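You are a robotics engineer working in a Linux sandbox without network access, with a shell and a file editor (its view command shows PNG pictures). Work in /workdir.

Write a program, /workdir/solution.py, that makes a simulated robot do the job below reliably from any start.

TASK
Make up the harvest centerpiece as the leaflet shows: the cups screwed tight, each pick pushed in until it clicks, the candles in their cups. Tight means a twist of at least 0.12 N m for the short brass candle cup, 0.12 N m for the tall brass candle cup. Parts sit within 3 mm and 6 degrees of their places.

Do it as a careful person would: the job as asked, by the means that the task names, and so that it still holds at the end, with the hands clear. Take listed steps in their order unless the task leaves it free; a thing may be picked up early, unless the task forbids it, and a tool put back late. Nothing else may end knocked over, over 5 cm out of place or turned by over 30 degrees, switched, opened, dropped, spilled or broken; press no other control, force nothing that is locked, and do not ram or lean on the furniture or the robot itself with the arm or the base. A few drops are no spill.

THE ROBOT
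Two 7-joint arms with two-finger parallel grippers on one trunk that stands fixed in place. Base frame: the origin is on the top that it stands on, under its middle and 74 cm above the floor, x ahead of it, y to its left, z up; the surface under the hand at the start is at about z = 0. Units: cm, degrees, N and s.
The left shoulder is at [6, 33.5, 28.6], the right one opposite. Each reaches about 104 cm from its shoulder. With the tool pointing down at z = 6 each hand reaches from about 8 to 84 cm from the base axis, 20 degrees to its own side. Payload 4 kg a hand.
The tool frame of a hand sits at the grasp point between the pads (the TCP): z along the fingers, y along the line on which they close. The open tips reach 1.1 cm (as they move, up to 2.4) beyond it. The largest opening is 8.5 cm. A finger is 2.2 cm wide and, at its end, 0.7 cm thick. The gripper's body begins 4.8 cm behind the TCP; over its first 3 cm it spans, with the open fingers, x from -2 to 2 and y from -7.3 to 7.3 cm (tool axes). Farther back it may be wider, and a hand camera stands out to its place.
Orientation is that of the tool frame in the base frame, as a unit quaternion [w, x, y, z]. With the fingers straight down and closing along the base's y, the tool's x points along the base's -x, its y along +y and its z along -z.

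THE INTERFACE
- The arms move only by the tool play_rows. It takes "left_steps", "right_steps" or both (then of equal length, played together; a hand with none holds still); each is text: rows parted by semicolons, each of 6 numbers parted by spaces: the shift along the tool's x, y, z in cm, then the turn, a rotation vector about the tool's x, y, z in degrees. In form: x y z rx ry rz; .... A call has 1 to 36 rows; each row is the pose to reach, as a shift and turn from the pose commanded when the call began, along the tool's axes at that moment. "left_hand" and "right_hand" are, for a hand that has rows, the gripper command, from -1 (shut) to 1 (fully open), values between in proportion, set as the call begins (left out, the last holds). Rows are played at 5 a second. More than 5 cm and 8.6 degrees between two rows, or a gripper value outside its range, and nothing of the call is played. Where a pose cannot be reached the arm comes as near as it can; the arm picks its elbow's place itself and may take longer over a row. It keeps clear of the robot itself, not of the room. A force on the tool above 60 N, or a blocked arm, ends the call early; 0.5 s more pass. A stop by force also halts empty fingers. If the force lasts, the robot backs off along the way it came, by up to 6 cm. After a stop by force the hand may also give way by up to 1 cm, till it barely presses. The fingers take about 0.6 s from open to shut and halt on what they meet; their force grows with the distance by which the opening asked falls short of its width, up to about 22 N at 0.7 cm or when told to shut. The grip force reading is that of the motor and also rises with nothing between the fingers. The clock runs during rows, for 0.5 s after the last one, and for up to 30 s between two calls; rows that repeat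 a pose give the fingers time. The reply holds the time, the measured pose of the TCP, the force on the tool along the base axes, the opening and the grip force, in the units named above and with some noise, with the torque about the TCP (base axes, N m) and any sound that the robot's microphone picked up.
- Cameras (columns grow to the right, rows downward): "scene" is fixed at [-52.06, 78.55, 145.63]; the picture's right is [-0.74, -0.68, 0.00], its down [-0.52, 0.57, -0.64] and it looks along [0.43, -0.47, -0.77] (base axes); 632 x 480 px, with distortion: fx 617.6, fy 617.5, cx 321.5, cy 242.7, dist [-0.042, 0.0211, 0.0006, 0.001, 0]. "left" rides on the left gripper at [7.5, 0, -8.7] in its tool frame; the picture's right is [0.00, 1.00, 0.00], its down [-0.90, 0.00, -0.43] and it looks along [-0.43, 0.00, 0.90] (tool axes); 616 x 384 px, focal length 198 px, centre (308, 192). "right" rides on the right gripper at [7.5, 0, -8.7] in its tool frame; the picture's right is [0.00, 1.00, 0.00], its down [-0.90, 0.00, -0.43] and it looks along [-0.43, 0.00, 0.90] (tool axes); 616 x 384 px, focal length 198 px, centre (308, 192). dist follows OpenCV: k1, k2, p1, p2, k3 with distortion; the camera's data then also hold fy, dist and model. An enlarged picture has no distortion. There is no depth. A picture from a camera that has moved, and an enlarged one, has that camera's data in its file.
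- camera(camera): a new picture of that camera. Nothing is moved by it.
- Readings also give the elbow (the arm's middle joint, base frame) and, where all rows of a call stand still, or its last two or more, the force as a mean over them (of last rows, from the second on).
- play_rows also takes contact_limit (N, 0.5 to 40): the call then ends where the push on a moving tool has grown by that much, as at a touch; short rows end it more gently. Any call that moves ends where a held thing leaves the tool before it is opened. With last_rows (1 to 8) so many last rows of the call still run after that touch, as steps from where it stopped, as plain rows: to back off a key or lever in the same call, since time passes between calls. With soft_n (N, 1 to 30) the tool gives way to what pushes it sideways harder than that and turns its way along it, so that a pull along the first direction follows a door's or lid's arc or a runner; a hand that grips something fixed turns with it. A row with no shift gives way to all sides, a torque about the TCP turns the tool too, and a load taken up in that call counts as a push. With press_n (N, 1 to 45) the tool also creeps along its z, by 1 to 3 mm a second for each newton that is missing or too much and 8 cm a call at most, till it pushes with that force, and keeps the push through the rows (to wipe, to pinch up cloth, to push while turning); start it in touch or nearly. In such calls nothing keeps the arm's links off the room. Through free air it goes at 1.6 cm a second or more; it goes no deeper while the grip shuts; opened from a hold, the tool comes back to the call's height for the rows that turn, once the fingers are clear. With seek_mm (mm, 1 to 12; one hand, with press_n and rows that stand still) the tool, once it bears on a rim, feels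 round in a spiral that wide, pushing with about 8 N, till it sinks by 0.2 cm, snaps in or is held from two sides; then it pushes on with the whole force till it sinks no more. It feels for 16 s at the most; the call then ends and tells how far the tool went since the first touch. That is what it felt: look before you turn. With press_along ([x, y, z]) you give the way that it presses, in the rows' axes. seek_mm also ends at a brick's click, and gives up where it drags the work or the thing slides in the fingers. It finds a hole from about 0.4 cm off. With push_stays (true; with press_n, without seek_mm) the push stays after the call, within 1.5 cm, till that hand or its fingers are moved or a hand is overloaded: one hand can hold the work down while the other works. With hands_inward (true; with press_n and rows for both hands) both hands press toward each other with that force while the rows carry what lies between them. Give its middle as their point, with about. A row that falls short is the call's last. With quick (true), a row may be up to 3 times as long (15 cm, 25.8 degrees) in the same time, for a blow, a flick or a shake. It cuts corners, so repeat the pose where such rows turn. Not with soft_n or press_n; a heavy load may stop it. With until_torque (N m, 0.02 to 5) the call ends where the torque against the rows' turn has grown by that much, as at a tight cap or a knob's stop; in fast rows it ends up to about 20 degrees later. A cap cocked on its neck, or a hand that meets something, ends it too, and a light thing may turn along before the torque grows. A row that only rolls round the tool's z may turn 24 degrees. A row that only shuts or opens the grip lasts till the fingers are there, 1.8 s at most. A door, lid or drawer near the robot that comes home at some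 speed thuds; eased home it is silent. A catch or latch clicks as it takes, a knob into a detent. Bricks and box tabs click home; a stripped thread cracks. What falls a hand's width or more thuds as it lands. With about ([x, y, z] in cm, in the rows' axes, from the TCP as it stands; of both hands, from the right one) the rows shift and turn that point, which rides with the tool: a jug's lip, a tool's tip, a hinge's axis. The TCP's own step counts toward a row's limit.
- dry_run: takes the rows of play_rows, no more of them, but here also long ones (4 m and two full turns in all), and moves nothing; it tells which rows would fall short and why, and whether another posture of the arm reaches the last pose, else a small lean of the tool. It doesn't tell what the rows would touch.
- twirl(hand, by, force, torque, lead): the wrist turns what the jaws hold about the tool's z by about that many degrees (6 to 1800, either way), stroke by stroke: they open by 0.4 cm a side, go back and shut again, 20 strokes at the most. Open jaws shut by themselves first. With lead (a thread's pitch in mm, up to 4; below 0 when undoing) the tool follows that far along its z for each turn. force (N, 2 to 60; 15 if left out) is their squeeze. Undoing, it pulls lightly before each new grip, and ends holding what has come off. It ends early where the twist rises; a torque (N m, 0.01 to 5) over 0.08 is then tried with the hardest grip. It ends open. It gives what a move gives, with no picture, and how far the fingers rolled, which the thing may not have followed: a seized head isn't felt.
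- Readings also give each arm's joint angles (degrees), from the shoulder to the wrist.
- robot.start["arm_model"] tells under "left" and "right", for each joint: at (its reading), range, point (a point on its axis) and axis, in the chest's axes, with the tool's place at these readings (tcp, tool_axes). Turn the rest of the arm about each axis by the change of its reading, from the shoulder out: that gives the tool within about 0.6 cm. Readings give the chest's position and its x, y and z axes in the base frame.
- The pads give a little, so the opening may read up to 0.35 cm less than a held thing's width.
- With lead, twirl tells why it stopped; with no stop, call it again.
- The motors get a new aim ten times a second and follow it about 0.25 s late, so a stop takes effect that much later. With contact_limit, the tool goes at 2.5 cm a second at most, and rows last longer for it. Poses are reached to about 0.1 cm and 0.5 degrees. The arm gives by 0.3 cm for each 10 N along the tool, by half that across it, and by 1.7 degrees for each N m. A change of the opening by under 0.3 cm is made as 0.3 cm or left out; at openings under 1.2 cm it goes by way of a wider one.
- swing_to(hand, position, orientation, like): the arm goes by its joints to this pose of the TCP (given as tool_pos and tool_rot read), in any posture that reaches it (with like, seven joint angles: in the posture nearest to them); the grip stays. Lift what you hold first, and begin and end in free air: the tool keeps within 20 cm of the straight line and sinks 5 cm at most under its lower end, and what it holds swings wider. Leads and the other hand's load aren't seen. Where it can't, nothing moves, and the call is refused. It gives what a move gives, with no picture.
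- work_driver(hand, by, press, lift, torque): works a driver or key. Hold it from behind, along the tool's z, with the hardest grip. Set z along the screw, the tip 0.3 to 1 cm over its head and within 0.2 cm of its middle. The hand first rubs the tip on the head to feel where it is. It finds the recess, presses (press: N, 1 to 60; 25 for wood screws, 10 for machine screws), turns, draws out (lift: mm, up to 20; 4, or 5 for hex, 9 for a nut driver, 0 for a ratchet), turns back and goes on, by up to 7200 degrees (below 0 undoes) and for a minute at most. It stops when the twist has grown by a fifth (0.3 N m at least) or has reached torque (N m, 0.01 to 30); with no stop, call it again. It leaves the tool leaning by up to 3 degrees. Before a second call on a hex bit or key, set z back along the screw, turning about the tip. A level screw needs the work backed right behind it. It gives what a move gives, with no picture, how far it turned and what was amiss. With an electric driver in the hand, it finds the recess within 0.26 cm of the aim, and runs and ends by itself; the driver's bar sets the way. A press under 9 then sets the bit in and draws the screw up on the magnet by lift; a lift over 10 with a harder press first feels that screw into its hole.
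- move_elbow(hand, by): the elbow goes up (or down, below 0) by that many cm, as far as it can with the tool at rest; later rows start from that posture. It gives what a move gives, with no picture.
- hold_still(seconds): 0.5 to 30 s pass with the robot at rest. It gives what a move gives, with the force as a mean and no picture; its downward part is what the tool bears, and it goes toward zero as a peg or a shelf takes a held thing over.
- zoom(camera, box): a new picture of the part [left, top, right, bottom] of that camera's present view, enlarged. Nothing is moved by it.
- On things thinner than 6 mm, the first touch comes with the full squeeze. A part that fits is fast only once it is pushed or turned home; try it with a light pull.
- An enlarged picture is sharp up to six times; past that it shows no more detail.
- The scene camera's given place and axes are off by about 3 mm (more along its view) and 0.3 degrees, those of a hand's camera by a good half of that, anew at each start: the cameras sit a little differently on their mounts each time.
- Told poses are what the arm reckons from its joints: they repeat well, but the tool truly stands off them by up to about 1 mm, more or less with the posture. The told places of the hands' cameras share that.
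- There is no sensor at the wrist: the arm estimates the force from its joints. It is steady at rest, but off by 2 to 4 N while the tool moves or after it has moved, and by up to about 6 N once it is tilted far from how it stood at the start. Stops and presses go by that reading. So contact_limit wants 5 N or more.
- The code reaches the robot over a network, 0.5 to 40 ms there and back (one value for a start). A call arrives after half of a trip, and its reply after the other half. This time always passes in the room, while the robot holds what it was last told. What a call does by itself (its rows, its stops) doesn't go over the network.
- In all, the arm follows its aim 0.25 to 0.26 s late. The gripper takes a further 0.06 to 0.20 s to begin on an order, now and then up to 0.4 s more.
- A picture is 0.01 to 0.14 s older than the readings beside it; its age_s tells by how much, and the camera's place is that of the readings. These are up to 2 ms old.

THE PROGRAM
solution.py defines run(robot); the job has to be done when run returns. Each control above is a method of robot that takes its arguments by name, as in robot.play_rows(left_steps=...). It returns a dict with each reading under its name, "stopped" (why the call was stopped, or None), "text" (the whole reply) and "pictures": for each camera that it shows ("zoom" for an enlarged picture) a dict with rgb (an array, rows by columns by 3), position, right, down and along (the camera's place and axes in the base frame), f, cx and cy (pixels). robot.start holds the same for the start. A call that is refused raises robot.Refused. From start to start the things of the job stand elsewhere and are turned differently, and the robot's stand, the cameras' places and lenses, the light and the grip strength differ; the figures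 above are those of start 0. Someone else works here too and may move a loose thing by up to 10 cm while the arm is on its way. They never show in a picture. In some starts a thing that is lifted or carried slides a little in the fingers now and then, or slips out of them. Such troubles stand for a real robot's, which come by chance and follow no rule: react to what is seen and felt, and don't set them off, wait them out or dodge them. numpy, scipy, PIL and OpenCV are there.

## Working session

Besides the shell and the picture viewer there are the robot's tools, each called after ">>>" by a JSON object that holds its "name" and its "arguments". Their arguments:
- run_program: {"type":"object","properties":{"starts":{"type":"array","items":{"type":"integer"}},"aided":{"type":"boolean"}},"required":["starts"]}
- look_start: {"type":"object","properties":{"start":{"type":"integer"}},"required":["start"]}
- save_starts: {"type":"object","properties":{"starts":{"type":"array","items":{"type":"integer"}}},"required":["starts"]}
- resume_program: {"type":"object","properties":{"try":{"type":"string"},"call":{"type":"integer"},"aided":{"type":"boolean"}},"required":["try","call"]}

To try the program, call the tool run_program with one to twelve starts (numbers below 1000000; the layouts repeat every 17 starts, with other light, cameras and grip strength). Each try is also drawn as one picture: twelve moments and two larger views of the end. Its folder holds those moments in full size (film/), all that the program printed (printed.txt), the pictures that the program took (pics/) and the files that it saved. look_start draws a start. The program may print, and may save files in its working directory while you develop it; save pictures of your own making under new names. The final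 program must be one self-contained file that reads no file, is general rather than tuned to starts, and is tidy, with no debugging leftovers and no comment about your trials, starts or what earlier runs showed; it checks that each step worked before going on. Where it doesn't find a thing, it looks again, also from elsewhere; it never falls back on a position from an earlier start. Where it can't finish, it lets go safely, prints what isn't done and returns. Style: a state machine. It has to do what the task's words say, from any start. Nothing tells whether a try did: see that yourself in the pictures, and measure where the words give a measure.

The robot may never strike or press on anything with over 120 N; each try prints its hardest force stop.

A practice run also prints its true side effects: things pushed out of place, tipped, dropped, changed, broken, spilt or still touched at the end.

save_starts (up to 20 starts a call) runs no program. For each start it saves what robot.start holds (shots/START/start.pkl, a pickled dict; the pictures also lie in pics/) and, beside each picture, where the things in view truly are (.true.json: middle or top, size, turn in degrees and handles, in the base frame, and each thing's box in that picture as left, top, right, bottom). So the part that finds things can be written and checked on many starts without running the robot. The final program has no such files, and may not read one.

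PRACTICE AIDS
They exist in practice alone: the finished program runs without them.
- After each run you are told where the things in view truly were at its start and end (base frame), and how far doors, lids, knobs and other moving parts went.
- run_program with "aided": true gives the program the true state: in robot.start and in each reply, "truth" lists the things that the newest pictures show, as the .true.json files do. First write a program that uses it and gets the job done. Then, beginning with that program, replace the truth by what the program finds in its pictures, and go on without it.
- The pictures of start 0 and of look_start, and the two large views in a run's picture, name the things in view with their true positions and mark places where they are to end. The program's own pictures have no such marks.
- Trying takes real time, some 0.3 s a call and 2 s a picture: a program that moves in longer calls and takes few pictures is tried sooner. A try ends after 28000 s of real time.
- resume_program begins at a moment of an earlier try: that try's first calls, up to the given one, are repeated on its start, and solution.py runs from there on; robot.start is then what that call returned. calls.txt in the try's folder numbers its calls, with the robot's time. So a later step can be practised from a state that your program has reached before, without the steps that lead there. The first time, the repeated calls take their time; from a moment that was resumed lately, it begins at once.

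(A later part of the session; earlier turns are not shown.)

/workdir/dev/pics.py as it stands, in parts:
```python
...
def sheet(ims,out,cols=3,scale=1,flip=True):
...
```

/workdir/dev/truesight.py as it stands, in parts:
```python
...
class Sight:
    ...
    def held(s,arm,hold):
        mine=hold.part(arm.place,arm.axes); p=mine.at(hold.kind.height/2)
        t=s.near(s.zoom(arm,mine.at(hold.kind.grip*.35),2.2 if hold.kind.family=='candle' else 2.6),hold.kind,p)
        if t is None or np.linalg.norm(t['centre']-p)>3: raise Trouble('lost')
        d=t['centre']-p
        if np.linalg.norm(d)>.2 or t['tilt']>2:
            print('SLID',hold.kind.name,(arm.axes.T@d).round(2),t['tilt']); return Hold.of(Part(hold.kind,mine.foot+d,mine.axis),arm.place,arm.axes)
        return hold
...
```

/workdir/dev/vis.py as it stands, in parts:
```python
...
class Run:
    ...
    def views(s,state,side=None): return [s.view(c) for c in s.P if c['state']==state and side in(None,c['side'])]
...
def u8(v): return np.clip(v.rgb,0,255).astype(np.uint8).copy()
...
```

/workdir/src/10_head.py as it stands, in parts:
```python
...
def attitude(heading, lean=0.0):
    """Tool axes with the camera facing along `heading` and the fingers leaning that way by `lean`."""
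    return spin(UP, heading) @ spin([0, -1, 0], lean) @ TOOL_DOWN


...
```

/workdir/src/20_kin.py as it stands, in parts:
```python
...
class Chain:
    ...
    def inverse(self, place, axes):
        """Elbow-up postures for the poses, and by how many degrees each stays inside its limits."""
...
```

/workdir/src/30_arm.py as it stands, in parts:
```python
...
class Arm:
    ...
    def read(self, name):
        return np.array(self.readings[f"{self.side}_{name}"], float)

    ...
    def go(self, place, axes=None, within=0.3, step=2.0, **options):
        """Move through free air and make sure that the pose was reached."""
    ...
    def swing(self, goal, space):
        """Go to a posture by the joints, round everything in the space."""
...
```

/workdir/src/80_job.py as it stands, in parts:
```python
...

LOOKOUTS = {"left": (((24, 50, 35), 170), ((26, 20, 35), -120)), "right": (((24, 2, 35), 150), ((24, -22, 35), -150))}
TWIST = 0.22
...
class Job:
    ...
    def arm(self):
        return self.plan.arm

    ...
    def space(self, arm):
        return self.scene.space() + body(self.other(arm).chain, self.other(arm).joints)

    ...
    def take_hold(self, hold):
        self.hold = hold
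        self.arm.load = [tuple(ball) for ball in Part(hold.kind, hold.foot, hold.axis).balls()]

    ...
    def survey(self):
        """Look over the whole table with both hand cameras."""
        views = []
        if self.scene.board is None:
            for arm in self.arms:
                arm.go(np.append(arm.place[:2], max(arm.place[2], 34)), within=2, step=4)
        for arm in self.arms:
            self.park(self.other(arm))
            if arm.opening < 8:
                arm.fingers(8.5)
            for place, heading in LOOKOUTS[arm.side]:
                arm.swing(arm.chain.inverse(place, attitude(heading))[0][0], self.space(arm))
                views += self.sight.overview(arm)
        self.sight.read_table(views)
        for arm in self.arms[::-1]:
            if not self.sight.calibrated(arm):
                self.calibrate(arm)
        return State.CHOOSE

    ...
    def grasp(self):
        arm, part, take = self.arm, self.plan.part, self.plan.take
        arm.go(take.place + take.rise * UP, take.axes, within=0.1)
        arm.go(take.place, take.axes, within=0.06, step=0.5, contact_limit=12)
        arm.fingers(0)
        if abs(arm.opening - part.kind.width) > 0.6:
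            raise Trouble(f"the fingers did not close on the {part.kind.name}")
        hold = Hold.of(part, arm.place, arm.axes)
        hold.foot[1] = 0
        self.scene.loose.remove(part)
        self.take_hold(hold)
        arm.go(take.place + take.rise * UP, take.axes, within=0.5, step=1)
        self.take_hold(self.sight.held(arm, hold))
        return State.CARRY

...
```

```bash
cd /workdir && cat dev/build.sh dev/truescene.py dev/truesight.py dev/spy.py dev/fake.py dev/vis.py dev/pics.py dev/lg.sh; cat /tmp/t1.py
```

```text
#!/bin/bash
# build.sh true|dev|final
cd /workdir
case $1 in
true) cat src/[1-4]*.py dev/truescene.py dev/truesight.py src/[6-9]*.py dev/spy.py > solution.py;;
dev) cat src/*.py dev/truescene.py dev/spy.py $2 > solution.py;;
final) cat src/*.py > solution.py;;
esac
python3 -c "import ast;ast.parse(open('solution.py').read())" && wc -l solution.py
KIND_OF={'short brass':SHORT_CUP,'tall brass':TALL_CUP,'green leaf':LEAF,'yellow velvet':YELLOW_PUMPKIN,'orange velvet':ORANGE_PUMPKIN,'purple peony':PURPLE_PEONY,'pink peony':PINK_PEONY,'red taper':RED_CANDLE,'cream taper':CREAM_CANDLE}
def kind_of(t):
    return next((k for n,k in KIND_OF.items() if t['name'].startswith(n)),None)
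def true_part(t):
    k=kind_of(t); return Part(k,np.array(t['centre'],float)-UP*t['size'][2]/2)
def fill_scene(sc,T):
    sc.holders=[]; sc.loose=[]
    for t in T:
        pose=np.array([*t['centre'][:2],t['yaw']],float)
        if 'board' in t['name']: sc.board=Block(BOARD_SIZE,pose)
    for t in T:
        pose=np.array([*t['centre'][:2],t['yaw']],float)
        if 'leaflet' in t['name']: sc.leaflet=Leaflet(LEAFLET_SIZE,pose)
        elif 'pick holder' in t['name']: sc.holders.append(Block(PICK_HOLDER_SIZE,pose))
        elif 'taper holder' in t['name']: sc.holders.append(Block(CANDLE_HOLDER_SIZE,pose))
        elif kind_of(t):
            p=true_part(t)
            if not any(s.kind is p.kind and np.linalg.norm(sc.seat_point(s,s.floor)-p.foot)<1 for s in sc.seated): sc.loose.append(p)


# ================= DEV ONLY: sight by truth
CAMP=np.array([7.5,0,-8.7]); CAMA=np.array([-0.4305,0,0.9026]); CAMD=np.array([-0.9026,0,-0.4305])
class Sight:
    def __init__(s,arms,scene): s.arms,s.scene=arms,scene; s.cal=set()
    def zoom(s,arm,P,mag):
        d=np.array(P)-arm.place-arm.axes@CAMP; z=d@arm.axes@CAMA
        u=308+198.2*(d@arm.axes[:,1])/z; v=192+198.2*(d@arm.axes@CAMD)/z; w,h=308/mag,192/mag
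        u=np.clip(u,w,616-w); v=np.clip(v,h,384-h)
        return arm.call('zoom',camera=arm.side,box=[float(u-w),float(v-h),float(u+w),float(v+h)])
    def overview(s,arm):
        arm.call('camera',camera=arm.side); arm.call('zoom',camera=arm.side,box=[154,30,462,222]); return []
    def read_table(s,views):
        s.arms[0].call('camera',camera='scene')
        fill_scene(s.scene,[t for t in s.spy.T if t['tilt']<20])
    def calibrated(s,arm): return arm.side in s.cal
    def board_view(s,arm): return s.zoom(arm,s.scene.board.point([0,0,3]),1.6)
    def calibrate(s,arm,views): s.cal.add(arm.side)
    def near(s,rep,kind,p):
        c=[t for t in rep['truth'] if kind_of(t) is kind]
        return min(c,key=lambda t:np.linalg.norm(t['centre']-p)) if c else None
    def locate(s,arm,part):
        p=part.at(part.kind.height/2); t=s.near(s.zoom(arm,p,2.5),part.kind,p)
        if t is None or np.linalg.norm(t['centre']-p)>1: t=s.near(arm.call('camera',camera=arm.side),part.kind,p)
        if t is None or t['tilt']>20 or np.linalg.norm(t['centre']-p)>11: raise Trouble('not seen')
        if np.linalg.norm(t['centre']-p)>1: print('MOVED',part.kind.name,p.round(1),t['centre'])
        part.foot=true_part(t).foot
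    def held(s,arm,hold):
        mine=hold.part(arm.place,arm.axes); p=mine.at(hold.kind.height/2)
        t=s.near(s.zoom(arm,mine.at(hold.kind.grip*.35),2.2 if hold.kind.family=='candle' else 2.6),hold.kind,p)
        if t is None or np.linalg.norm(t['centre']-p)>3: raise Trouble('lost')
        d=t['centre']-p
        if np.linalg.norm(d)>.2 or t['tilt']>2:
            print('SLID',hold.kind.name,(arm.axes.T@d).round(2),t['tilt']); return Hold.of(Part(hold.kind,mine.foot+d,mine.axis),arm.place,arm.axes)
        return hold
    def measure_board(s,arm,seat):
        rep=s.zoom(arm,s.scene.seat_point(seat,3),1.5)
        for t in rep['truth']:
            if 'board' in t['name']: s.scene.board.pose=np.array([*t['centre'][:2],t['yaw']],float)
    def confirm(s,arm,seat):
        p=s.scene.seat_point(seat,seat.floor+seat.kind.height/2); t=s.near(s.zoom(arm,p,2.2),seat.kind,p)
        s.spy.log('CONFIRM',seat.kind.name,t and (np.round(t['centre']-p,1),t['tilt']))
        if t is None or np.linalg.norm(t['centre']-p)>.45: print('BAD SEAT',seat.kind.name,t and (np.round(t['centre']-p,1),t['tilt']))


# ================= DEV ONLY: logging wrapper
import pickle,time,sys
class Spy:
    def __init__(s,robot):
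        s.robot=robot; s.start=robot.start; s.Refused=robot.Refused; s.n=0; s.f=open('log.txt','w'); s.job=None
        s.last={}; s.T=[]; s.tag=''
        s.merge(robot.start.get('truth',[]))
    def merge(s,truth):
        for name in {t['name'] for t in truth}:
            new=[t for t in truth if t['name']==name]; old=[t for t in s.T if t['name']==name]
            n=2 if any(k in name for k in('short','cream','green')) else 1
            old.sort(key=lambda o:-min(np.linalg.norm(np.array(o['centre'])-t['centre']) for t in new))
            keep=[o for o in old[:n-len(new)] if len(old)==n or min(np.linalg.norm(np.array(o['centre'])-t['centre']) for t in new)>1]
            s.T=[t for t in s.T if t['name']!=name]+new+keep
    def log(s,*a): print(*a,file=s.f,flush=True)
    def __getattr__(s,name):
        fn=getattr(s.robot,name)
        def call(**kw):
            st=[]; fr=sys._getframe(1)
            while fr:
                if type(fr.f_locals.get('self')).__name__ in('Job','Sight') and fr.f_code.co_name!='run': st.append(fr.f_code.co_name)
                fr=fr.f_back
            st='.'.join(st[::-1]); side=kw.get('hand') or kw.get('camera') or ('left' if 'left_steps' in kw else 'right')
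            try: rep=fn(**kw)
            except s.Refused as e: s.log('REFUSED',st,name,side,e); raise
            s.n+=1; s.last.update({k:v for k,v in rep.items() if k.startswith(('left_','right_'))})
            if 'truth' in rep: s.truth=rep['truth']; s.merge(rep['truth'])
            o={k:v for k,v in kw.items() if k in('contact_limit','press_n','seek_mm','by','left_hand','right_hand')}
            g=lambda k:np.round(s.last.get(f'{side}_{k}',0),2).tolist()
            if name in('zoom','camera'):
                c=dict(next(iter(rep['pictures'].values()))); c['png']=cv2.imencode('.png',c.pop('rgb')[...,::-1])[1].tobytes()
                j=s.job; h=j and j.hold; pl=j and j.plan
                c.update(truth=rep.get('truth'),all=list(s.T),side=side,state=st,box=kw.get('box'),readings=dict(s.start,pictures=None,**{k:v for k,v in s.last.items()}),
                         hold=h and (h.kind.name,h.foot,h.axis),seat=pl and pl.seat and SEATS.index(pl.seat),kind=pl and pl.part and pl.part.kind.name,
                         seated=j and [SEATS.index(x) for x in j.scene.seated])
                pickle.dump(c,open('p%04d.pkl'%s.n,'wb')); s.log(s.n,rep.get('time_s'),st,name,side,s.held(side)); return rep
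            extra=' | '.join(l for l in rep['text'].split('\n') if l.startswith(('heard','stopped','fingers','strokes','the ')))
            s.log(s.n,rep.get('time_s'),st,name,side,o or '','p',g('tool_pos'),'w',g('width'),'F',g('contact_force'),'q',np.round(g('joint angles')).astype(int).tolist(),extra[:200],s.held(side))
            return rep
        return call
    def held(s,side):
        j=s.job
        if not(j and j.hold and j.arm.side==side and s.T): return ''
        p=np.array(s.last[side+'_tool_pos']); R=Rotation.from_quat(np.roll(s.last[side+'_tool_rot'],-1)).as_matrix()
        c=[t for t in getattr(s,'truth',[]) if kind_of(t) is j.hold.kind]
        if not c: return 'HELD?'
        t=min(c,key=lambda t:np.linalg.norm(t['centre']-p)); mine=j.hold.part(p,R)
        return 'HELD d=%s tilt %s/%.0f'%(np.round(R.T@(t['centre']-mine.at(j.hold.kind.height/2)),2).tolist(),t['tilt'],angle_between(mine.axis,UP))
def run(robot):
    spy=Spy(robot); job=Job(spy); spy.job=job; job.sight.spy=spy
    t0=time.process_time()
    try: job.run()
    finally: print('calls',spy.n,'cpu %.0f'%(time.process_time()-t0),'troubles',sum(job.troubles.values()))
"""Kinematic stand-in robot for logic tests: python3 dev/fake.py 0 1 2"""
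import sys,pickle,time,glob,os,copy
sys.path.insert(0,'/workdir/dev')
files=sorted(glob.glob('/workdir/src/[1-4]*.py'))+['/workdir/dev/truescene.py','/workdir/dev/truesight.py']+sorted(glob.glob('/workdir/src/[6-9]*.py'))+['/workdir/dev/spy.py']
for f in files: exec(compile(open(f).read(),f,'exec'))
from layouts import layout
def full_layout(n):
    T=layout(n); ph=[t for t in T if 'pick holder' in t['name']][0]
    for name,loc in (('purple peony pick',(3.4,-6.8)),('pink peony pick',(-3.4,-6.8))):
        if not any(t['name']==name for t in T):
            c=np.array(ph['centre'])+spin(UP,ph['yaw'])@[*loc,2.6]; T.append(dict(name=name,centre=c.tolist(),size=[4.3,4.3,7.2],yaw=0,tilt=0))
    if sum('short' in t['name'] for t in T)<2: T.append(dict(name='short brass candle cup',centre=[3,-14,2.1],size=[3,3,4.2],yaw=0,tilt=0))
    return T
class Fake:
    class Refused(Exception): pass
    def __init__(s,n):
        s.start=pickle.load(open(f'/workdir/shots/{n}/start.pkl','rb')); s.T=full_layout(n); s.start['truth']=s.T
        s.ch={k:Chain(s.start['arm_model'][k],np.array(s.start['chest position'])) for k in('left','right')}
        s.q={k:np.array(s.start[k+'_joint angles']) for k in s.ch}; s.w={k:8.52 for k in s.ch}; s.held={}; s.t=0; s.tw=0
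        s.pose={k:[a[0] for a in s.ch[k].forward(s.q[k])[:2]] for k in s.ch}
    def rep(s,text='',**kw):
        r=dict(stopped=None,text=text,time_s=round(s.t,1),pictures={'zoom':dict(rgb=np.zeros((2,2,3),np.uint8))})
        for k in s.ch:
            p,R=s.pose[k]
            if k in s.held: t,rel=s.held[k]; t['centre']=(p+R@rel).round(2).tolist()
            r.update({k+'_tool_pos':p,k+'_tool_rot':np.roll(Rotation.from_matrix(R).as_quat(),1),k+'_joint angles':s.q[k],k+'_width':s.w[k],k+'_contact_force':[0,0,0]})
        r['truth']=copy.deepcopy(s.T); r.update(kw); return r
    def camera(s,**k): return s.rep()
    zoom=camera
    def swing_to(s,hand,position,orientation,like):
        s.t+=.7+np.abs(np.array(like)-s.q[hand]).max()/20; s.q[hand]=np.array(like); s.pose[hand]=[a[0] for a in s.ch[hand].forward(s.q[hand])[:2]]; return s.rep()
    def twirl(s,hand,**k):
        s.tw+=1; s.w[hand]=4.2
        if hand in s.held: s.pose[hand][0]=s.pose[hand][0]-.3*UP; s.rep(); del s.held[hand]; s.t+=100; return s.rep(stopped='twist',**{'fingers rolled':1075})
        return s.rep(stopped='twist',**{'fingers rolled':5})
    def play_rows(s,**k):
        h='left' if 'left_steps' in k else 'right'; rows=np.array([r.split() for r in k[h+'_steps'].split(';')],float); s.t+=.5+len(rows)/5
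        d=np.diff(np.vstack([np.zeros(6),rows]),axis=0)
        if np.linalg.norm(d[:,:3],axis=1).max()>5 or np.linalg.norm(d[:,3:],axis=1).max()>8.6 or len(rows)>36: raise s.Refused('rows')
        p,R=s.pose[h]
        if h+'_hand' in k:
            w=(k[h+'_hand']+1)*4.26
            if w<.1:
                c=[t for t in s.T if kind_of(t) and np.linalg.norm(np.array(t['centre'][:2])-p[:2])<1]
                c.sort(key=lambda t:-t['centre'][2])
                if c: s.held[h]=(c[0],R.T@(c[0]['centre']-p)); w=kind_of(c[0]).width
            else: s.held.pop(h,None)
            s.w[h]=w
        p2,R2=p+R@rows[-1,:3],R@Rotation.from_rotvec(rows[-1,3:],degrees=True).as_matrix()
        if np.abs(rows).max()>0:
            q,room=s.ch[h].inverse(p2,R2)
            if room[0]>-5 or abs(s.q[h][2])>1:
                s.pose[h]=[p2,R2]
                if abs(s.q[h][2])<1: s.q[h]=q[0]
        text=''
        if 'press_n' in k and h in s.held and kind_of(s.held[h][0]).family=='pick' and k['press_n']==10: s.pose[h][0]=s.pose[h][0]-.55*UP; text='heard: snap'
        return s.rep(text)
if __name__=='__main__':
    for n in map(int,sys.argv[1:]):
        os.makedirs(f'/tmp/fake{n}',exist_ok=True); os.chdir(f'/tmp/fake{n}')
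        rb=Fake(n); print('start',n,end=' '); run(rb); print('  sim time %.0f'%rb.t,flush=True)
"""Offline harness: views from saved pictures."""
import sys,glob,time; sys.path.insert(0,'/workdir/dev')
for f in sorted(glob.glob('/workdir/src/[1-7]*.py'))+['/workdir/dev/truescene.py']: exec(compile(open(f).read(),f,'exec'))
from pics import *
class Run:
    def __init__(s,name):
        s.name=name; s.P=[c for c in pics(name) if c['side']!='scene']; c=s.P[0]
        s.start=dict(c['readings'],pictures={k:dict(f=198.2,rgb=c['rgb']) for k in('left','right')}); s.rd=dict(s.start)
        s.arms=[Arm(s,k,s.rd) for k in('left','right')]; s.eyes={a.side:Eye(a,b) for a,b in zip(s.arms,s.arms[::-1])}
    def view(s,c):
        s.rd.update(c['readings']); v=View(c,s.eyes[c['side']]); v.c=c; v.tool=(v.eye.arm.place,v.eye.arm.axes); return v
    def views(s,state,side=None): return [s.view(c) for c in s.P if c['state']==state and side in(None,c['side'])]
    def scene(s,c):
        sc=Scene(); fill_scene(sc,c['all']); return sc
    def balance(s):
        for side,e in s.eyes.items():
            g=plane(np.arange(0,45,1.5),np.arange(-40,60,1.5))
            e.grey=np.median(np.concatenate([v.sample(v.chroma,g)[v.sees(g)] for v in s.views('survey',side)[:4]]),axis=0)
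    def calibrate(s):
        s.balance()
        for side,e in s.eyes.items():
            V=s.views('survey.calibrate',side)[:3]; b=s.scene(V[0].c).board; b=turn_board(V,b); calibrate_eye(e,V,b); e.board=b
def runs(pat='0[1-9][0-9]_*'): return [r.split('/')[-1] for r in sorted(glob.glob('/workdir/runs/'+pat)) if len(glob.glob(r+'/p[0-9]*.pkl'))>10]
def u8(v): return np.clip(v.rgb,0,255).astype(np.uint8).copy()
def dots(im,px,col=(0,255,255),r=0):
    for p in np.reshape(px,(-1,2)):
        if abs(p).max()<3000: cv2.circle(im,(int(round(p[0])),int(round(p[1]))),r,col,-1)
    return im
def rays(v,px): return unit(np.concatenate([(px-v.centre)/v.f,np.ones(px.shape[:-1]+(1,))],-1))@v.axes.T
import glob,pickle,cv2,numpy as np
def load(f):
    c=pickle.load(open(f,'rb')); c['rgb']=cv2.imdecode(np.frombuffer(c['png'],np.uint8),1)[...,::-1].copy(); c['file']=f; c['n']=int(f[-8:-4]); return c
def pics(run,state=None):
    for f in sorted(glob.glob(f'/workdir/runs/{run}/p[0-9]*.pkl')):
        c=load(f)
        if state is None or c['state']==state or (state.endswith('*') and c['state'].startswith(state[:-1])): yield c
def sheet(ims,out,cols=3,scale=1,flip=True):
    ims=[np.ascontiguousarray(i[::-1,::-1] if flip else i) for i in ims]
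    if scale!=1: ims=[cv2.resize(i,None,fx=scale,fy=scale,interpolation=cv2.INTER_AREA) for i in ims]
    h=max(i.shape[0] for i in ims); w=max(i.shape[1] for i in ims)
    M=np.zeros((h*((len(ims)+cols-1)//cols),w*min(cols,len(ims)),3),np.uint8)
    for k,i in enumerate(ims):
        if i.ndim==2: i=np.dstack([i]*3)
        M[h*(k//cols):h*(k//cols)+i.shape[0],w*(k%cols):w*(k%cols)+i.shape[1]]=i
    cv2.imwrite(out,M[...,::-1])
#!/bin/bash
# lg.sh run from to  : compact log lines by call number
awk -v a=$2 -v b=$3 '{ if ($1 ~ /^[0-9]+$/) n=$1; if (n>=a && n<=b) print }' /workdir/runs/$1/log.txt | sed -E "s/stopped in row [0-9]+ \([a-z ]*\): //; s/play_rows //; s/the force on the tool changed by as much as was asked; the commanded pose now lies on the row.s line, as far along as the tool got/TOUCH/; s/, /,/g; s/(_hand': -?[0-9]\.[0-9]{2})[0-9]*/\1/; s/'//g" | cut -c1-${4:-230}
exec(open('/workdir/dev/vis.py').read())
ims=[]
for name in runs():
    R=Run(name); R.balance(); V=R.views('survey')[:8]; sc=R.scene(R.views('survey.calibrate')[0].c); t0=time.time()
    full=[v for v in V if v.f<250]
    L=find_leaflet(full); t1=time.time()
    print(name,'leaflet',L.pose.round(1),sc.leaflet.pose,'%.1fs'%(t1-t0))
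    g=plane(TABLE_XS,TABLE_YS,2.8)
    grey,cnt=blend(V,[v.share('grey') for v in V],g,sc.leaflet.space()); wood,_=blend(V,[v.share('wood') for v in V],g,sc.leaflet.space())
    col=(1-grey)*(cnt>0); grey[cnt==0]=.5
    b,s=find_block(col-wood*.7,grey,BOARD_SIZE); print('  board',b.pose,round(s,2),sc.board.pose)
    for h in sc.holders:
        b2,s=find_block((wood+col)/2,grey,h.size); print('  holder',b2.pose,round(s,2),h.pose)
    print('  %.1fs'%(time.time()-t1))
    ims.append(np.uint8(np.dstack([col,wood,cnt/8]).clip(0,1)*255))
    for side,e in R.eyes.items():
        C=R.views('survey.calibrate',side)[:3]; bb=turn_board(C,b); p=bb.pose.copy(); calibrate_eye(e,C,bb)
        res=[v.project(bb.point(l))-px for v in C for l,px in eyelet_pixels(v,bb)]
        print('  ',side,p.round(2),bb.pose.round(2),e.error.round(2),len(res),np.abs(res).mean().round(2))
sheet([cv2.resize(i,None,fx=2,fy=2) for i in ims],'/workdir/dev/a.png',2)
ims=[]
for c in [R.P[0],R.P[3]]+[c for c in R.P if c['state']=='grasp'][1::3]:
    v=R.view(c); px=plane(np.arange(0,616,4.),np.arange(0,384,4.))[...,:2]; s=v.sees(v.place+rays(v,px)*(60 if c['state']=='survey' else 14))
    ims.append(dots(u8(v),px[~s],(255,0,255)))
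sheet(ims[:6],'/workdir/dev/b.png',3)
```

View /workdir/dev/b.png

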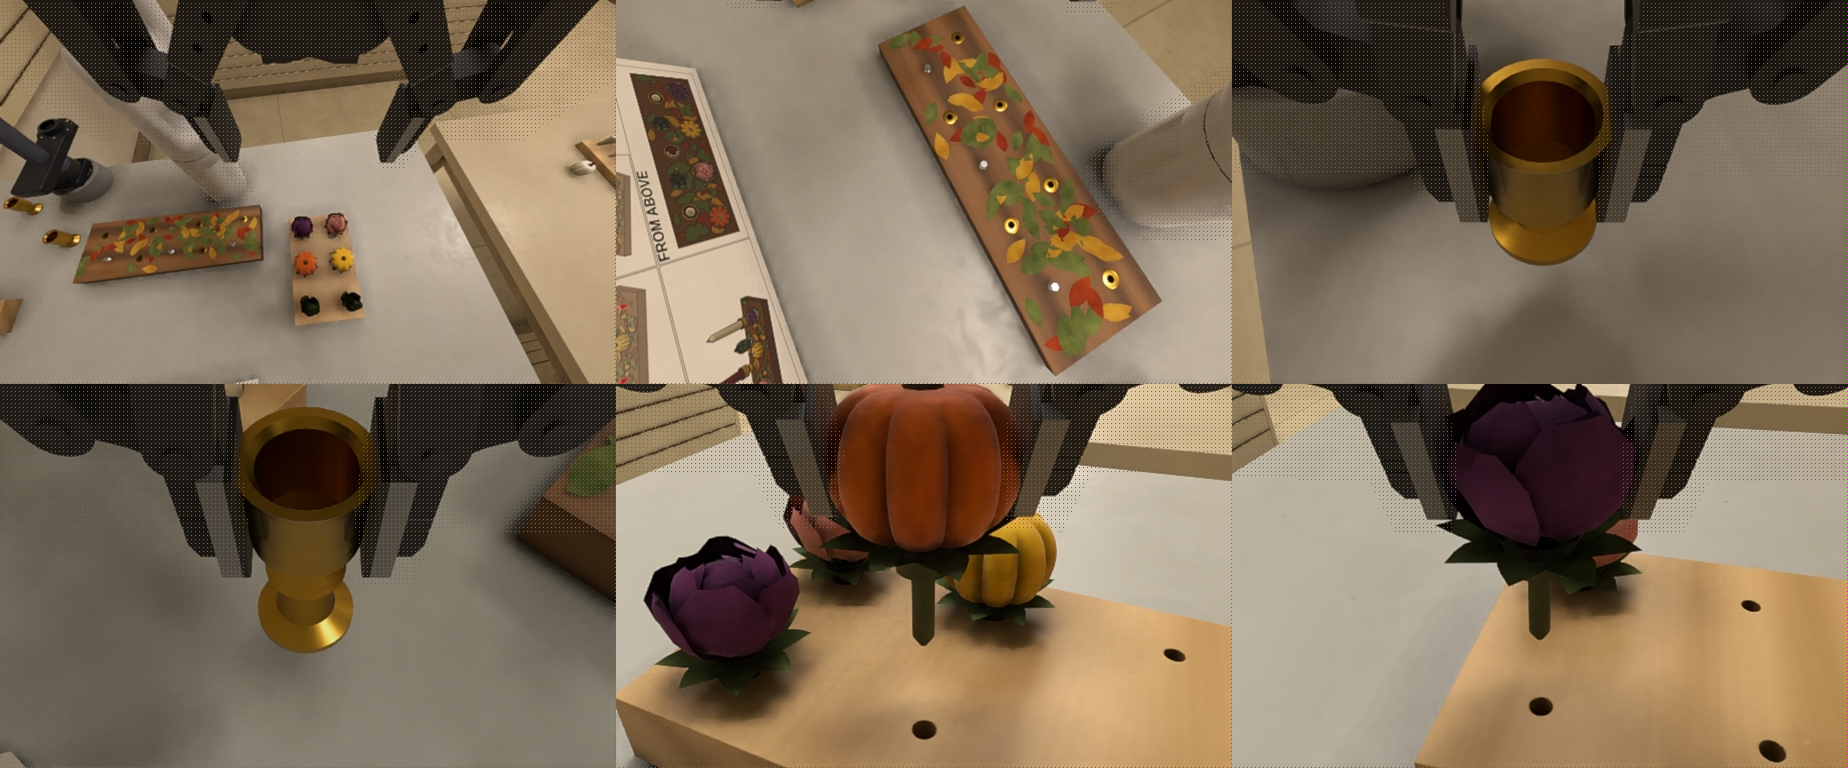

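View /workdir/dev/a.png

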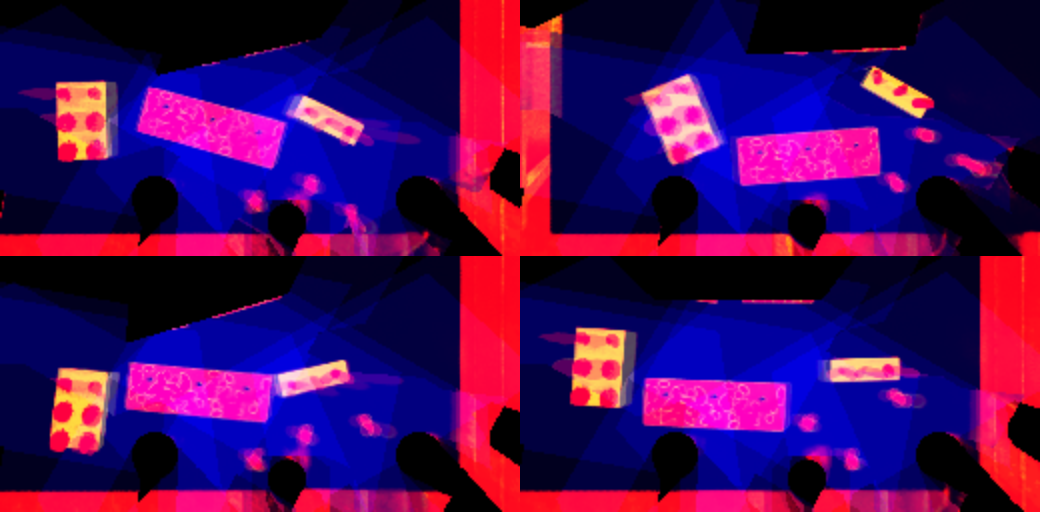

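```bash
cd /workdir && cat > /tmp/t2.py <<'E'
exec(open('/workdir/dev/vis.py').read())
ims=[]
for name in ['015_start1','015_start13']:
    R=Run(name); V=R.views('survey')[:8]
    for v in V:
        if v.f<250: ims.append(u8(v))
sheet(ims,'/workdir/dev/a.png',4,scale=.75)
E
python3 /tmp/t2.py
```

```text
(no output)
```

View /workdir/dev/a.png

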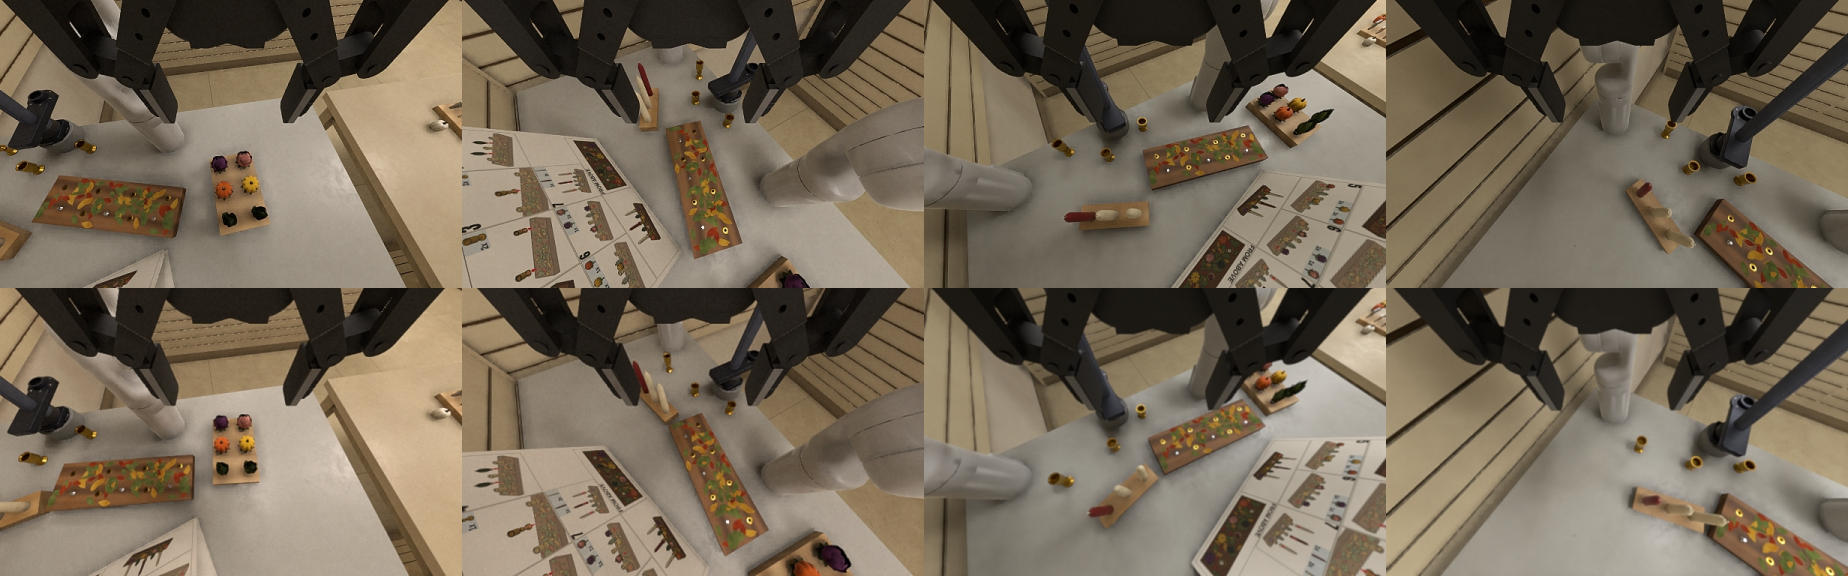

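```bash
cd /workdir && python3 - <<'E'
import re
p='src/80_job.py'; s=open(p).read()
s=s.replace('''LOOKOUTS = {"left": (((24, 50, 35), 170), ((26, 20, 35), -120)), "right": (((24, 2, 35), 150), ((24, -22, 35), -150))}''',
'''# Places, headings and leans from which the hand cameras together see the whole table.
LOOKOUTS = {"left": (((24, 50, 35), 170, 0), ((36, 26, 38), -170, -30), ((26, 20, 35), -120, 0)),
            "right": (((24, 2, 35), 150, 0), ((36, -14, 38), -170, -30), ((24, -22, 35), -150, 0))}''')
s=s.replace('''            for place, heading in LOOKOUTS[arm.side]:
                arm.swing(arm.chain.inverse(place, attitude(heading))[0][0], self.space(arm))''','''            for place, heading, lean in LOOKOUTS[arm.side]:
                arm.swing(arm.chain.inverse(place, attitude(heading, lean))[0][0], self.space(arm))''')
s=s.replace('''        self.take_hold(hold)
        arm.go(take.place + take.rise''','''        self.take_hold(hold)
        self.sight.held(arm, hold)
        arm.go(take.place + take.rise''')
open(p,'w').write(s)
p='dev/truesight.py'; s=open(p).read()
s=s.replace('box=[154,30,462,222]','box=[154,60,462,252]')
open(p,'w').write(s)
E
cat > /tmp/t3.py <<'E'
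exec(open('/workdir/dev/vis.py').read())
exec(open('/workdir/src/80_job.py').read())
R=Run('015_start1')
for a in R.arms:
    for p,h,l in LOOKOUTS[a.side]:
        q,room=a.chain.inverse(p,attitude(h,l)); print(a.side,q.round(),room.round())
print(a.chain.limits)
E
python3 /tmp/t3.py; python3 dev/fake.py 3 4 6
```

```text
left [[-44.  -9.   0. 106.   0.  82.  54.]] [35.]
left [[ 33. -19.   0. 115.  23.  62. -50.]] [30.]
left [[ 33. -10.   0. 107.   0.  83. -93.]] [34.]
right [[ 63.  11.   0.  86.   0.  83. -93.]] [34.]
right [[ 48. -12.   0. 111.  21.  58. -45.]] [34.]
right [[ 31. -14.   0. 110.   0.  84.  -1.]] [33.]
[[-175.  175.]
 [-126.  126.]
 [-175.  175.]
 [   2.  145.]
 [-175.  175.]
 [-117.  117.]
 [-175.  175.]]
start 3 the centerpiece is done
calls 353 cpu 17 troubles 0
  sim time 851
start 4 the centerpiece is done
calls 380 cpu 14 troubles 0
  sim time 872
start 6 the centerpiece is done
calls 386 cpu 17 troubles 0
  sim time 877
```

```bash
cd /workdir && dev/build.sh true
```

```text
1065 solution.py
```

>>> {"name": "run_program", "arguments": {"starts": [20,21,23,24,25,26], "aided": true}}

```text
start 20: the program ran to its end; ended at 998 s after 453 calls; force stops 0; side effects: none; picture: runs/016_start20/film.png
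truly, at the start (base frame, cm): centerpiece board middle [15.6, 9.3, 1.9], turned -96.0 degrees; cream taper candle middle [27.2, -21.9, 7.4], turned -85.0 degrees; red taper candle middle [27.7, -27.5, 7.4], turned -85.0 degrees; cream taper candle middle [26.7, -16.3, 7.4], turned -85.0 degrees; tall brass candle cup middle [7.5, -20.5, 3.3], turned -61.0 degrees; short brass candle cup middle [12.9, -22.1, 2.1], turned -70.0 degrees; orange velvet pumpkin pick middle [22.1, 40.7, 4.3], turned -128.0 degrees; pink peony pick middle [20.9, 50.2, 4.0], turned -128.0 degrees; yellow velvet pumpkin pick middle [26.2, 46.1, 4.3], turned -128.0 degrees; purple peony pick middle [16.7, 44.9, 4.0], turned -128.0 degrees; green leaf pick middle [31.6, 41.9, 5.2], turned -128.0 degrees; green leaf pick middle [27.5, 36.5, 5.2], turned -128.0 degrees; centerpiece leaflet middle [47.0, 2.2, 13.3], turned -78.0 degrees; pick holder middle [24.2, 43.4, 1.4], turned -128.0 degrees; taper holder middle [27.2, -21.9, 1.3], turned -85.0 degrees
truly, at the end (base frame, cm): centerpiece board middle [15.6, 9.2, 1.9], turned -96.0 degrees; cream taper candle middle [19.1, 20.9, 12.4], turned -105.0 degrees; red taper candle middle [17.8, 8.9, 14.8], turned -174.0 degrees; cream taper candle middle [16.5, -3.0, 12.4], turned -95.0 degrees; short brass candle cup middle [16.5, -3.0, 5.1], turned -5.0 degrees; tall brass candle cup middle [17.8, 9.0, 6.3], turned -100.0 degrees; short brass candle cup middle [19.0, 20.9, 5.1], turned -86.0 degrees; orange velvet pumpkin pick middle [14.3, 23.4, 4.5], turned -78.0 degrees; pink peony pick middle [13.3, 14.2, 4.2], turned 114.0 degrees; yellow velvet pumpkin pick middle [12.3, 4.8, 4.5], turned -48.0 degrees; purple peony pick middle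 [11.3, -4.4, 4.2], turned -68.0 degrees; green leaf pick middle [17.6, 3.0, 5.4], turned 133.0 degrees; green leaf pick middle [18.9, 14.9, 5.4], turned 2.0 degrees
MOVED short cup [ 12.9 -22.1   2.1] [11.1, -13.2, 2.1]
carry: swing_to of the right arm was refused: it found no way there; nothing moved
the centerpiece is done
calls 452 cpu 28 troubles 1

start 21: the program ran to its end; ended at 1173 s after 562 calls; force stops 0; side effects: none; picture: runs/016_start21/film.png
truly, at the start (base frame, cm): centerpiece board middle [23.0, 19.6, 1.9], turned -79.0 degrees; cream taper candle middle [23.9, -15.1, 7.4], turned -65.0 degrees; red taper candle middle [26.3, -20.1, 7.4], turned -65.0 degrees; cream taper candle middle [21.5, -10.0, 7.4], turned -65.0 degrees; short brass candle cup middle [10.0, -2.1, 2.1], turned -103.0 degrees; tall brass candle cup middle [8.4, -18.3, 3.3], turned -95.0 degrees; short brass candle cup middle [4.6, -11.2, 2.1], turned -81.0 degrees; orange velvet pumpkin pick middle [24.9, 45.8, 4.3], turned -98.0 degrees; pink peony pick middle [19.1, 53.5, 4.0], turned -98.0 degrees; yellow velvet pumpkin pick middle [25.9, 52.6, 4.3], turned -98.0 degrees; purple peony pick middle [18.2, 46.8, 4.0], turned -98.0 degrees; green leaf pick middle [32.6, 51.6, 5.2], turned -98.0 degrees; green leaf pick middle [31.6, 44.9, 5.2], turned -98.0 degrees; centerpiece leaflet middle [51.3, 9.9, 13.3], turned -79.0 degrees; pick holder middle [25.4, 49.2, 1.4], turned -98.0 degrees; taper holder middle [23.9, -15.1, 1.3], turned -65.0 degrees
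truly, at the end (base frame, cm): centerpiece board middle [23.1, 19.6, 1.9], turned -79.0 degrees; cream taper candle middle [23.0, 31.8, 12.4], turned -145.0 degrees; red taper candle middle [25.3, 20.1, 14.8], turned -25.0 degrees; cream taper candle middle [27.6, 8.2, 12.4], turned -45.0 degrees; short brass candle cup middle [23.0, 31.8, 5.1], turned -81.0 degrees; tall brass candle cup middle [25.3, 20.0, 6.3], turned -14.0 degrees; short brass candle cup middle [27.6, 8.2, 5.1], turned -39.0 degrees; orange velvet pumpkin pick middle [17.7, 32.8, 4.5], turned -38.0 degrees; pink peony pick middle [19.1, 53.5, 4.0], turned -77.0 degrees; yellow velvet pumpkin pick middle [21.3, 14.4, 4.5], turned -109.0 degrees; purple peony pick middle [23.0, 5.3, 4.2], turned 2.0 degrees; green leaf pick middle [26.9, 14.2, 5.4], turned 153.0 degrees; green leaf pick middle [24.6, 26.0, 5.4], turned -158.0 degrees
carry: swing_to of the right arm was refused: it found no way there; nothing moved
carry: swing_to of the right arm was refused: it found no way there; nothing moved
carry: swing_to of the right arm was refused: it found no way there; nothing moved
carry: swing_to of the right arm was refused: it found no way there; nothing moved
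not done: pink peony
calls 558 cpu 34 troubles 4

start 23: the program ran to its end; ended at 1169 s after 539 calls; force stops 0; side effects: none; picture: runs/016_start23/film.png
truly, at the start (base frame, cm): centerpiece board middle [20.1, 19.1, 1.9], turned -88.0 degrees; cream taper candle middle [27.3, -9.3, 7.4], turned -63.0 degrees; red taper candle middle [29.8, -14.3, 7.4], turned -63.0 degrees; cream taper candle middle [24.8, -4.2, 7.4], turned -63.0 degrees; short brass candle cup middle [10.1, 4.2, 2.1], turned -113.0 degrees; tall brass candle cup middle [5.2, -6.4, 3.3], turned -84.0 degrees; short brass candle cup middle [16.8, -12.1, 2.1], turned -58.0 degrees; orange velvet pumpkin pick middle [21.4, 47.0, 4.3], turned -126.0 degrees; pink peony pick middle [19.9, 56.5, 4.0], turned -126.0 degrees; yellow velvet pumpkin pick middle [25.4, 52.5, 4.3], turned -126.0 degrees; green leaf pick middle [30.9, 48.5, 5.2], turned -126.0 degrees; green leaf pick middle [26.9, 43.0, 5.2], turned -126.0 degrees; centerpiece leaflet middle [50.8, 11.5, 13.3], turned -96.0 degrees; taper holder middle [27.3, -9.3, 1.3], turned -63.0 degrees; pick holder middle [23.4, 49.8, 1.4], turned -126.0 degrees
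truly, at the end (base frame, cm): centerpiece board middle [20.1, 19.1, 1.9], turned -88.0 degrees; cream taper candle middle [21.9, 31.2, 12.4], turned -143.0 degrees; red taper candle middle [22.3, 19.2, 14.8], turned -44.0 degrees; cream taper candle middle [22.7, 7.2, 12.4], turned -57.0 degrees; short brass candle cup middle [21.9, 31.2, 5.1], turned 136.0 degrees; tall brass candle cup middle [22.3, 19.2, 6.3], turned 25.0 degrees; short brass candle cup middle [22.7, 7.2, 5.1], turned 2.0 degrees; orange velvet pumpkin pick middle [16.8, 33.0, 4.5], turned -66.0 degrees; pink peony pick middle [17.1, 23.7, 4.2], turned 114.0 degrees; yellow velvet pumpkin pick middle [25.3, 52.3, 4.3], turned -126.0 degrees; purple peony pick middle [17.8, 5.0, 4.2], turned 51.0 degrees; green leaf pick middle [23.0, 13.2, 5.4], turned 144.0 degrees; green leaf pick middle [22.6, 25.2, 5.4], turned -115.0 degrees
carry: swing_to of the right arm was refused: it found no way there; nothing moved
carry: swing_to of the right arm was refused: it found no way there; nothing moved
carry: swing_to of the right arm was refused: it found no way there; nothing moved
carry: swing_to of the right arm was refused: it found no way there; nothing moved
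not done: yellow pumpkin
calls 535 cpu 30 troubles 4

start 24: the program ran to its end; ended at 1115 s after 510 calls; force stops 0; side effects: none; picture: runs/016_start24/film.png
truly, at the start (base frame, cm): centerpiece board middle [22.6, 22.2, 1.9], turned -96.0 degrees; cream taper candle middle [20.3, -11.0, 7.4], turned -93.0 degrees; red taper candle middle [20.0, -16.5, 7.4], turned -93.0 degrees; cream taper candle middle [20.6, -5.4, 7.4], turned -93.0 degrees; tall brass candle cup middle [7.2, -19.6, 3.3], turned -80.0 degrees; orange velvet pumpkin pick middle [27.5, 48.3, 4.3], turned -77.0 degrees; pink peony pick middle [19.3, 53.5, 4.0], turned -77.0 degrees; yellow velvet pumpkin pick middle [26.0, 54.9, 4.3], turned -77.0 degrees; purple peony pick middle [20.8, 46.8, 4.0], turned -77.0 degrees; green leaf pick middle [32.6, 56.4, 5.2], turned -77.0 degrees; green leaf pick middle [34.1, 49.8, 5.2], turned -77.0 degrees; centerpiece leaflet middle [49.5, 19.1, 13.3], turned -105.0 degrees; taper holder middle [20.3, -11.0, 1.3], turned -93.0 degrees; pick holder middle [26.7, 51.6, 1.4], turned -77.0 degrees
truly, at the end (base frame, cm): centerpiece board middle [22.6, 22.3, 1.9], turned -96.0 degrees; cream taper candle middle [26.1, 33.9, 12.4], turned 127.0 degrees; red taper candle middle [24.8, 22.1, 14.8], turned -143.0 degrees; cream taper candle middle [23.4, 10.1, 12.4], turned -93.0 degrees; short brass candle cup middle [23.4, 10.1, 5.1], turned -156.0 degrees; tall brass candle cup middle [24.8, 22.0, 6.3], turned 1.0 degrees; short brass candle cup middle [26.1, 33.9, 5.1], turned -48.0 degrees; orange velvet pumpkin pick middle [34.1, 43.8, 1.7], turned -105.0 degrees; pink peony pick middle [20.3, 27.2, 4.2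], turned -16.0 degrees; yellow velvet pumpkin pick middle [19.3, 17.9, 4.5], turned -117.0 degrees; purple peony pick middle [18.2, 8.7, 4.2], turned 13.0 degrees; green leaf pick middle [25.9, 27.9, 5.4], turned -157.0 degrees; green leaf pick middle [24.6, 16.0, 5.4], turned -127.0 degrees
carry: swing_to of the right arm was refused: it found no way there; nothing moved
choose: no orange pumpkin is seen within reach
choose: no orange pumpkin is seen within reach
choose: no orange pumpkin is seen within reach
not done: orange pumpkin
calls 509 cpu 26 troubles 4

start 25: the program ran to its end; ended at 1039 s after 471 calls; force stops 0; side effects: none; picture: runs/016_start25/film.png
truly, at the start (base frame, cm): centerpiece board middle [23.9, 14.9, 1.9], turned -104.0 degrees; cream taper candle middle [30.8, -17.8, 7.4], turned -68.0 degrees; red taper candle middle [32.9, -23.0, 7.4], turned -68.0 degrees; cream taper candle middle [28.8, -12.6, 7.4], turned -68.0 degrees; short brass candle cup middle [15.6, -8.8, 2.1], turned -75.0 degrees; tall brass candle cup middle [21.3, -12.9, 3.3], turned -114.0 degrees; short brass candle cup middle [5.9, -10.5, 2.1], turned -105.0 degrees; orange velvet pumpkin pick middle [27.3, 44.6, 4.3], turned -73.0 degrees; pink peony pick middle [18.9, 49.2, 4.0], turned -73.0 degrees; yellow velvet pumpkin pick middle [25.4, 51.1, 4.3], turned -73.0 degrees; purple peony pick middle [20.8, 42.7, 4.0], turned -73.0 degrees; green leaf pick middle [31.9, 53.1, 5.2], turned -73.0 degrees; green leaf pick middle [33.8, 46.6, 5.2], turned -73.0 degrees; centerpiece leaflet middle [52.8, 10.0, 13.3], turned -86.0 degrees; taper holder middle [30.8, -17.8, 1.3], turned -68.0 degrees; pick holder middle [26.4, 47.9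, 1.4], turned -73.0 degrees
truly, at the end (base frame, cm): centerpiece board middle [24.0, 14.9, 1.9], turned -104.0 degrees; cream taper candle middle [29.0, 26.1, 12.4], turned -98.0 degrees; red taper candle middle [26.2, 14.3, 14.8], turned -10.0 degrees; cream taper candle middle [23.2, 2.8, 12.4], turned -118.0 degrees; short brass candle cup middle [23.2, 2.7, 5.1], turned -12.0 degrees; tall brass candle cup middle [26.1, 14.4, 6.3], turned -74.0 degrees; short brass candle cup middle [29.0, 26.0, 5.1], turned -66.0 degrees; orange velvet pumpkin pick middle [40.2, 31.0, 2.1], turned 172.0 degrees; pink peony pick middle [22.4, 20.1, 4.2], turned -14.0 degrees; yellow velvet pumpkin pick middle [20.1, 11.0, 4.5], turned -113.0 degrees; purple peony pick middle [17.9, 2.0, 4.2], turned -3.0 degrees; green leaf pick middle [28.0, 20.1, 5.4], turned -164.0 degrees; green leaf pick middle [25.2, 8.4, 5.4], turned -144.0 degrees
SLID leaf pick [ 0.2  -0.02  0.47] 1
carry: swing_to of the right arm was refused: it found no way there; nothing moved
choose: no orange pumpkin is seen within reach
choose: no orange pumpkin is seen within reach
choose: no orange pumpkin is seen within reach
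not done: orange pumpkin
calls 470 cpu 24 troubles 4

start 26: the program ran to its end; ended at 938 s after 402 calls; force stops 0; side effects: none; picture: runs/016_start26/film.png
truly, at the start (base frame, cm): centerpiece board middle [23.2, 18.3, 1.9], turned -81.0 degrees; cream taper candle middle [23.4, -13.8, 7.4], turned -70.0 degrees; red taper candle middle [25.3, -19.0, 7.4], turned -70.0 degrees; cream taper candle middle [21.5, -8.5, 7.4], turned -70.0 degrees; short brass candle cup middle [10.8, 7.3, 2.1], turned -70.0 degrees; tall brass candle cup middle [4.3, -8.6, 3.3], turned -104.0 degrees; short brass candle cup middle [11.9, -12.5, 2.1], turned -105.0 degrees; orange velvet pumpkin pick middle [27.0, 48.8, 4.3], turned -97.0 degrees; pink peony pick middle [21.1, 56.4, 4.0], turned -97.0 degrees; yellow velvet pumpkin pick middle [27.9, 55.5, 4.3], turned -97.0 degrees; purple peony pick middle [20.3, 49.6, 4.0], turned -97.0 degrees; green leaf pick middle [34.6, 54.7, 5.2], turned -97.0 degrees; green leaf pick middle [33.8, 47.9, 5.2], turned -97.0 degrees; centerpiece leaflet middle [50.3, 10.2, 13.3], turned -75.0 degrees; pick holder middle [27.4, 52.1, 1.4], turned -97.0 degrees; taper holder middle [23.4, -13.8, 1.3], turned -70.0 degrees
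truly, at the end (base frame, cm): centerpiece board middle [23.2, 18.4, 1.9], turned -81.0 degrees; cream taper candle middle [23.6, 30.6, 12.4], turned -130.0 degrees; red taper candle middle [25.4, 18.7, 14.8], turned -42.0 degrees; cream taper candle middle [27.3, 6.9, 12.4], turned -50.0 degrees; short brass candle cup middle [23.5, 30.6, 5.1], turned -76.0 degrees; tall brass candle cup middle [25.4, 18.7, 6.3], turned -33.0 degrees; short brass candle cup middle [27.3, 6.9, 5.1], turned -39.0 degrees; orange velvet pumpkin pick middle [18.3, 31.8, 4.5], turned -47.0 degrees; pink peony pick middle [19.7, 22.6, 4.2], turned -118.0 degrees; yellow velvet pumpkin pick middle [21.2, 13.3, 4.5], turned -97.0 degrees; purple peony pick middle [22.6, 4.1, 4.2], turned 62.0 degrees; green leaf pick middle [26.8, 12.9, 5.4], turned 155.0 degrees; green leaf pick middle [24.9, 24.7, 5.4], turned -157.0 degrees
SLID leaf pick [0.08 0.   0.47] 2
SLID purple peony [-0.16  0.03 -0.39] 0
the centerpiece is done
calls 402 cpu 21 troubles 0
```

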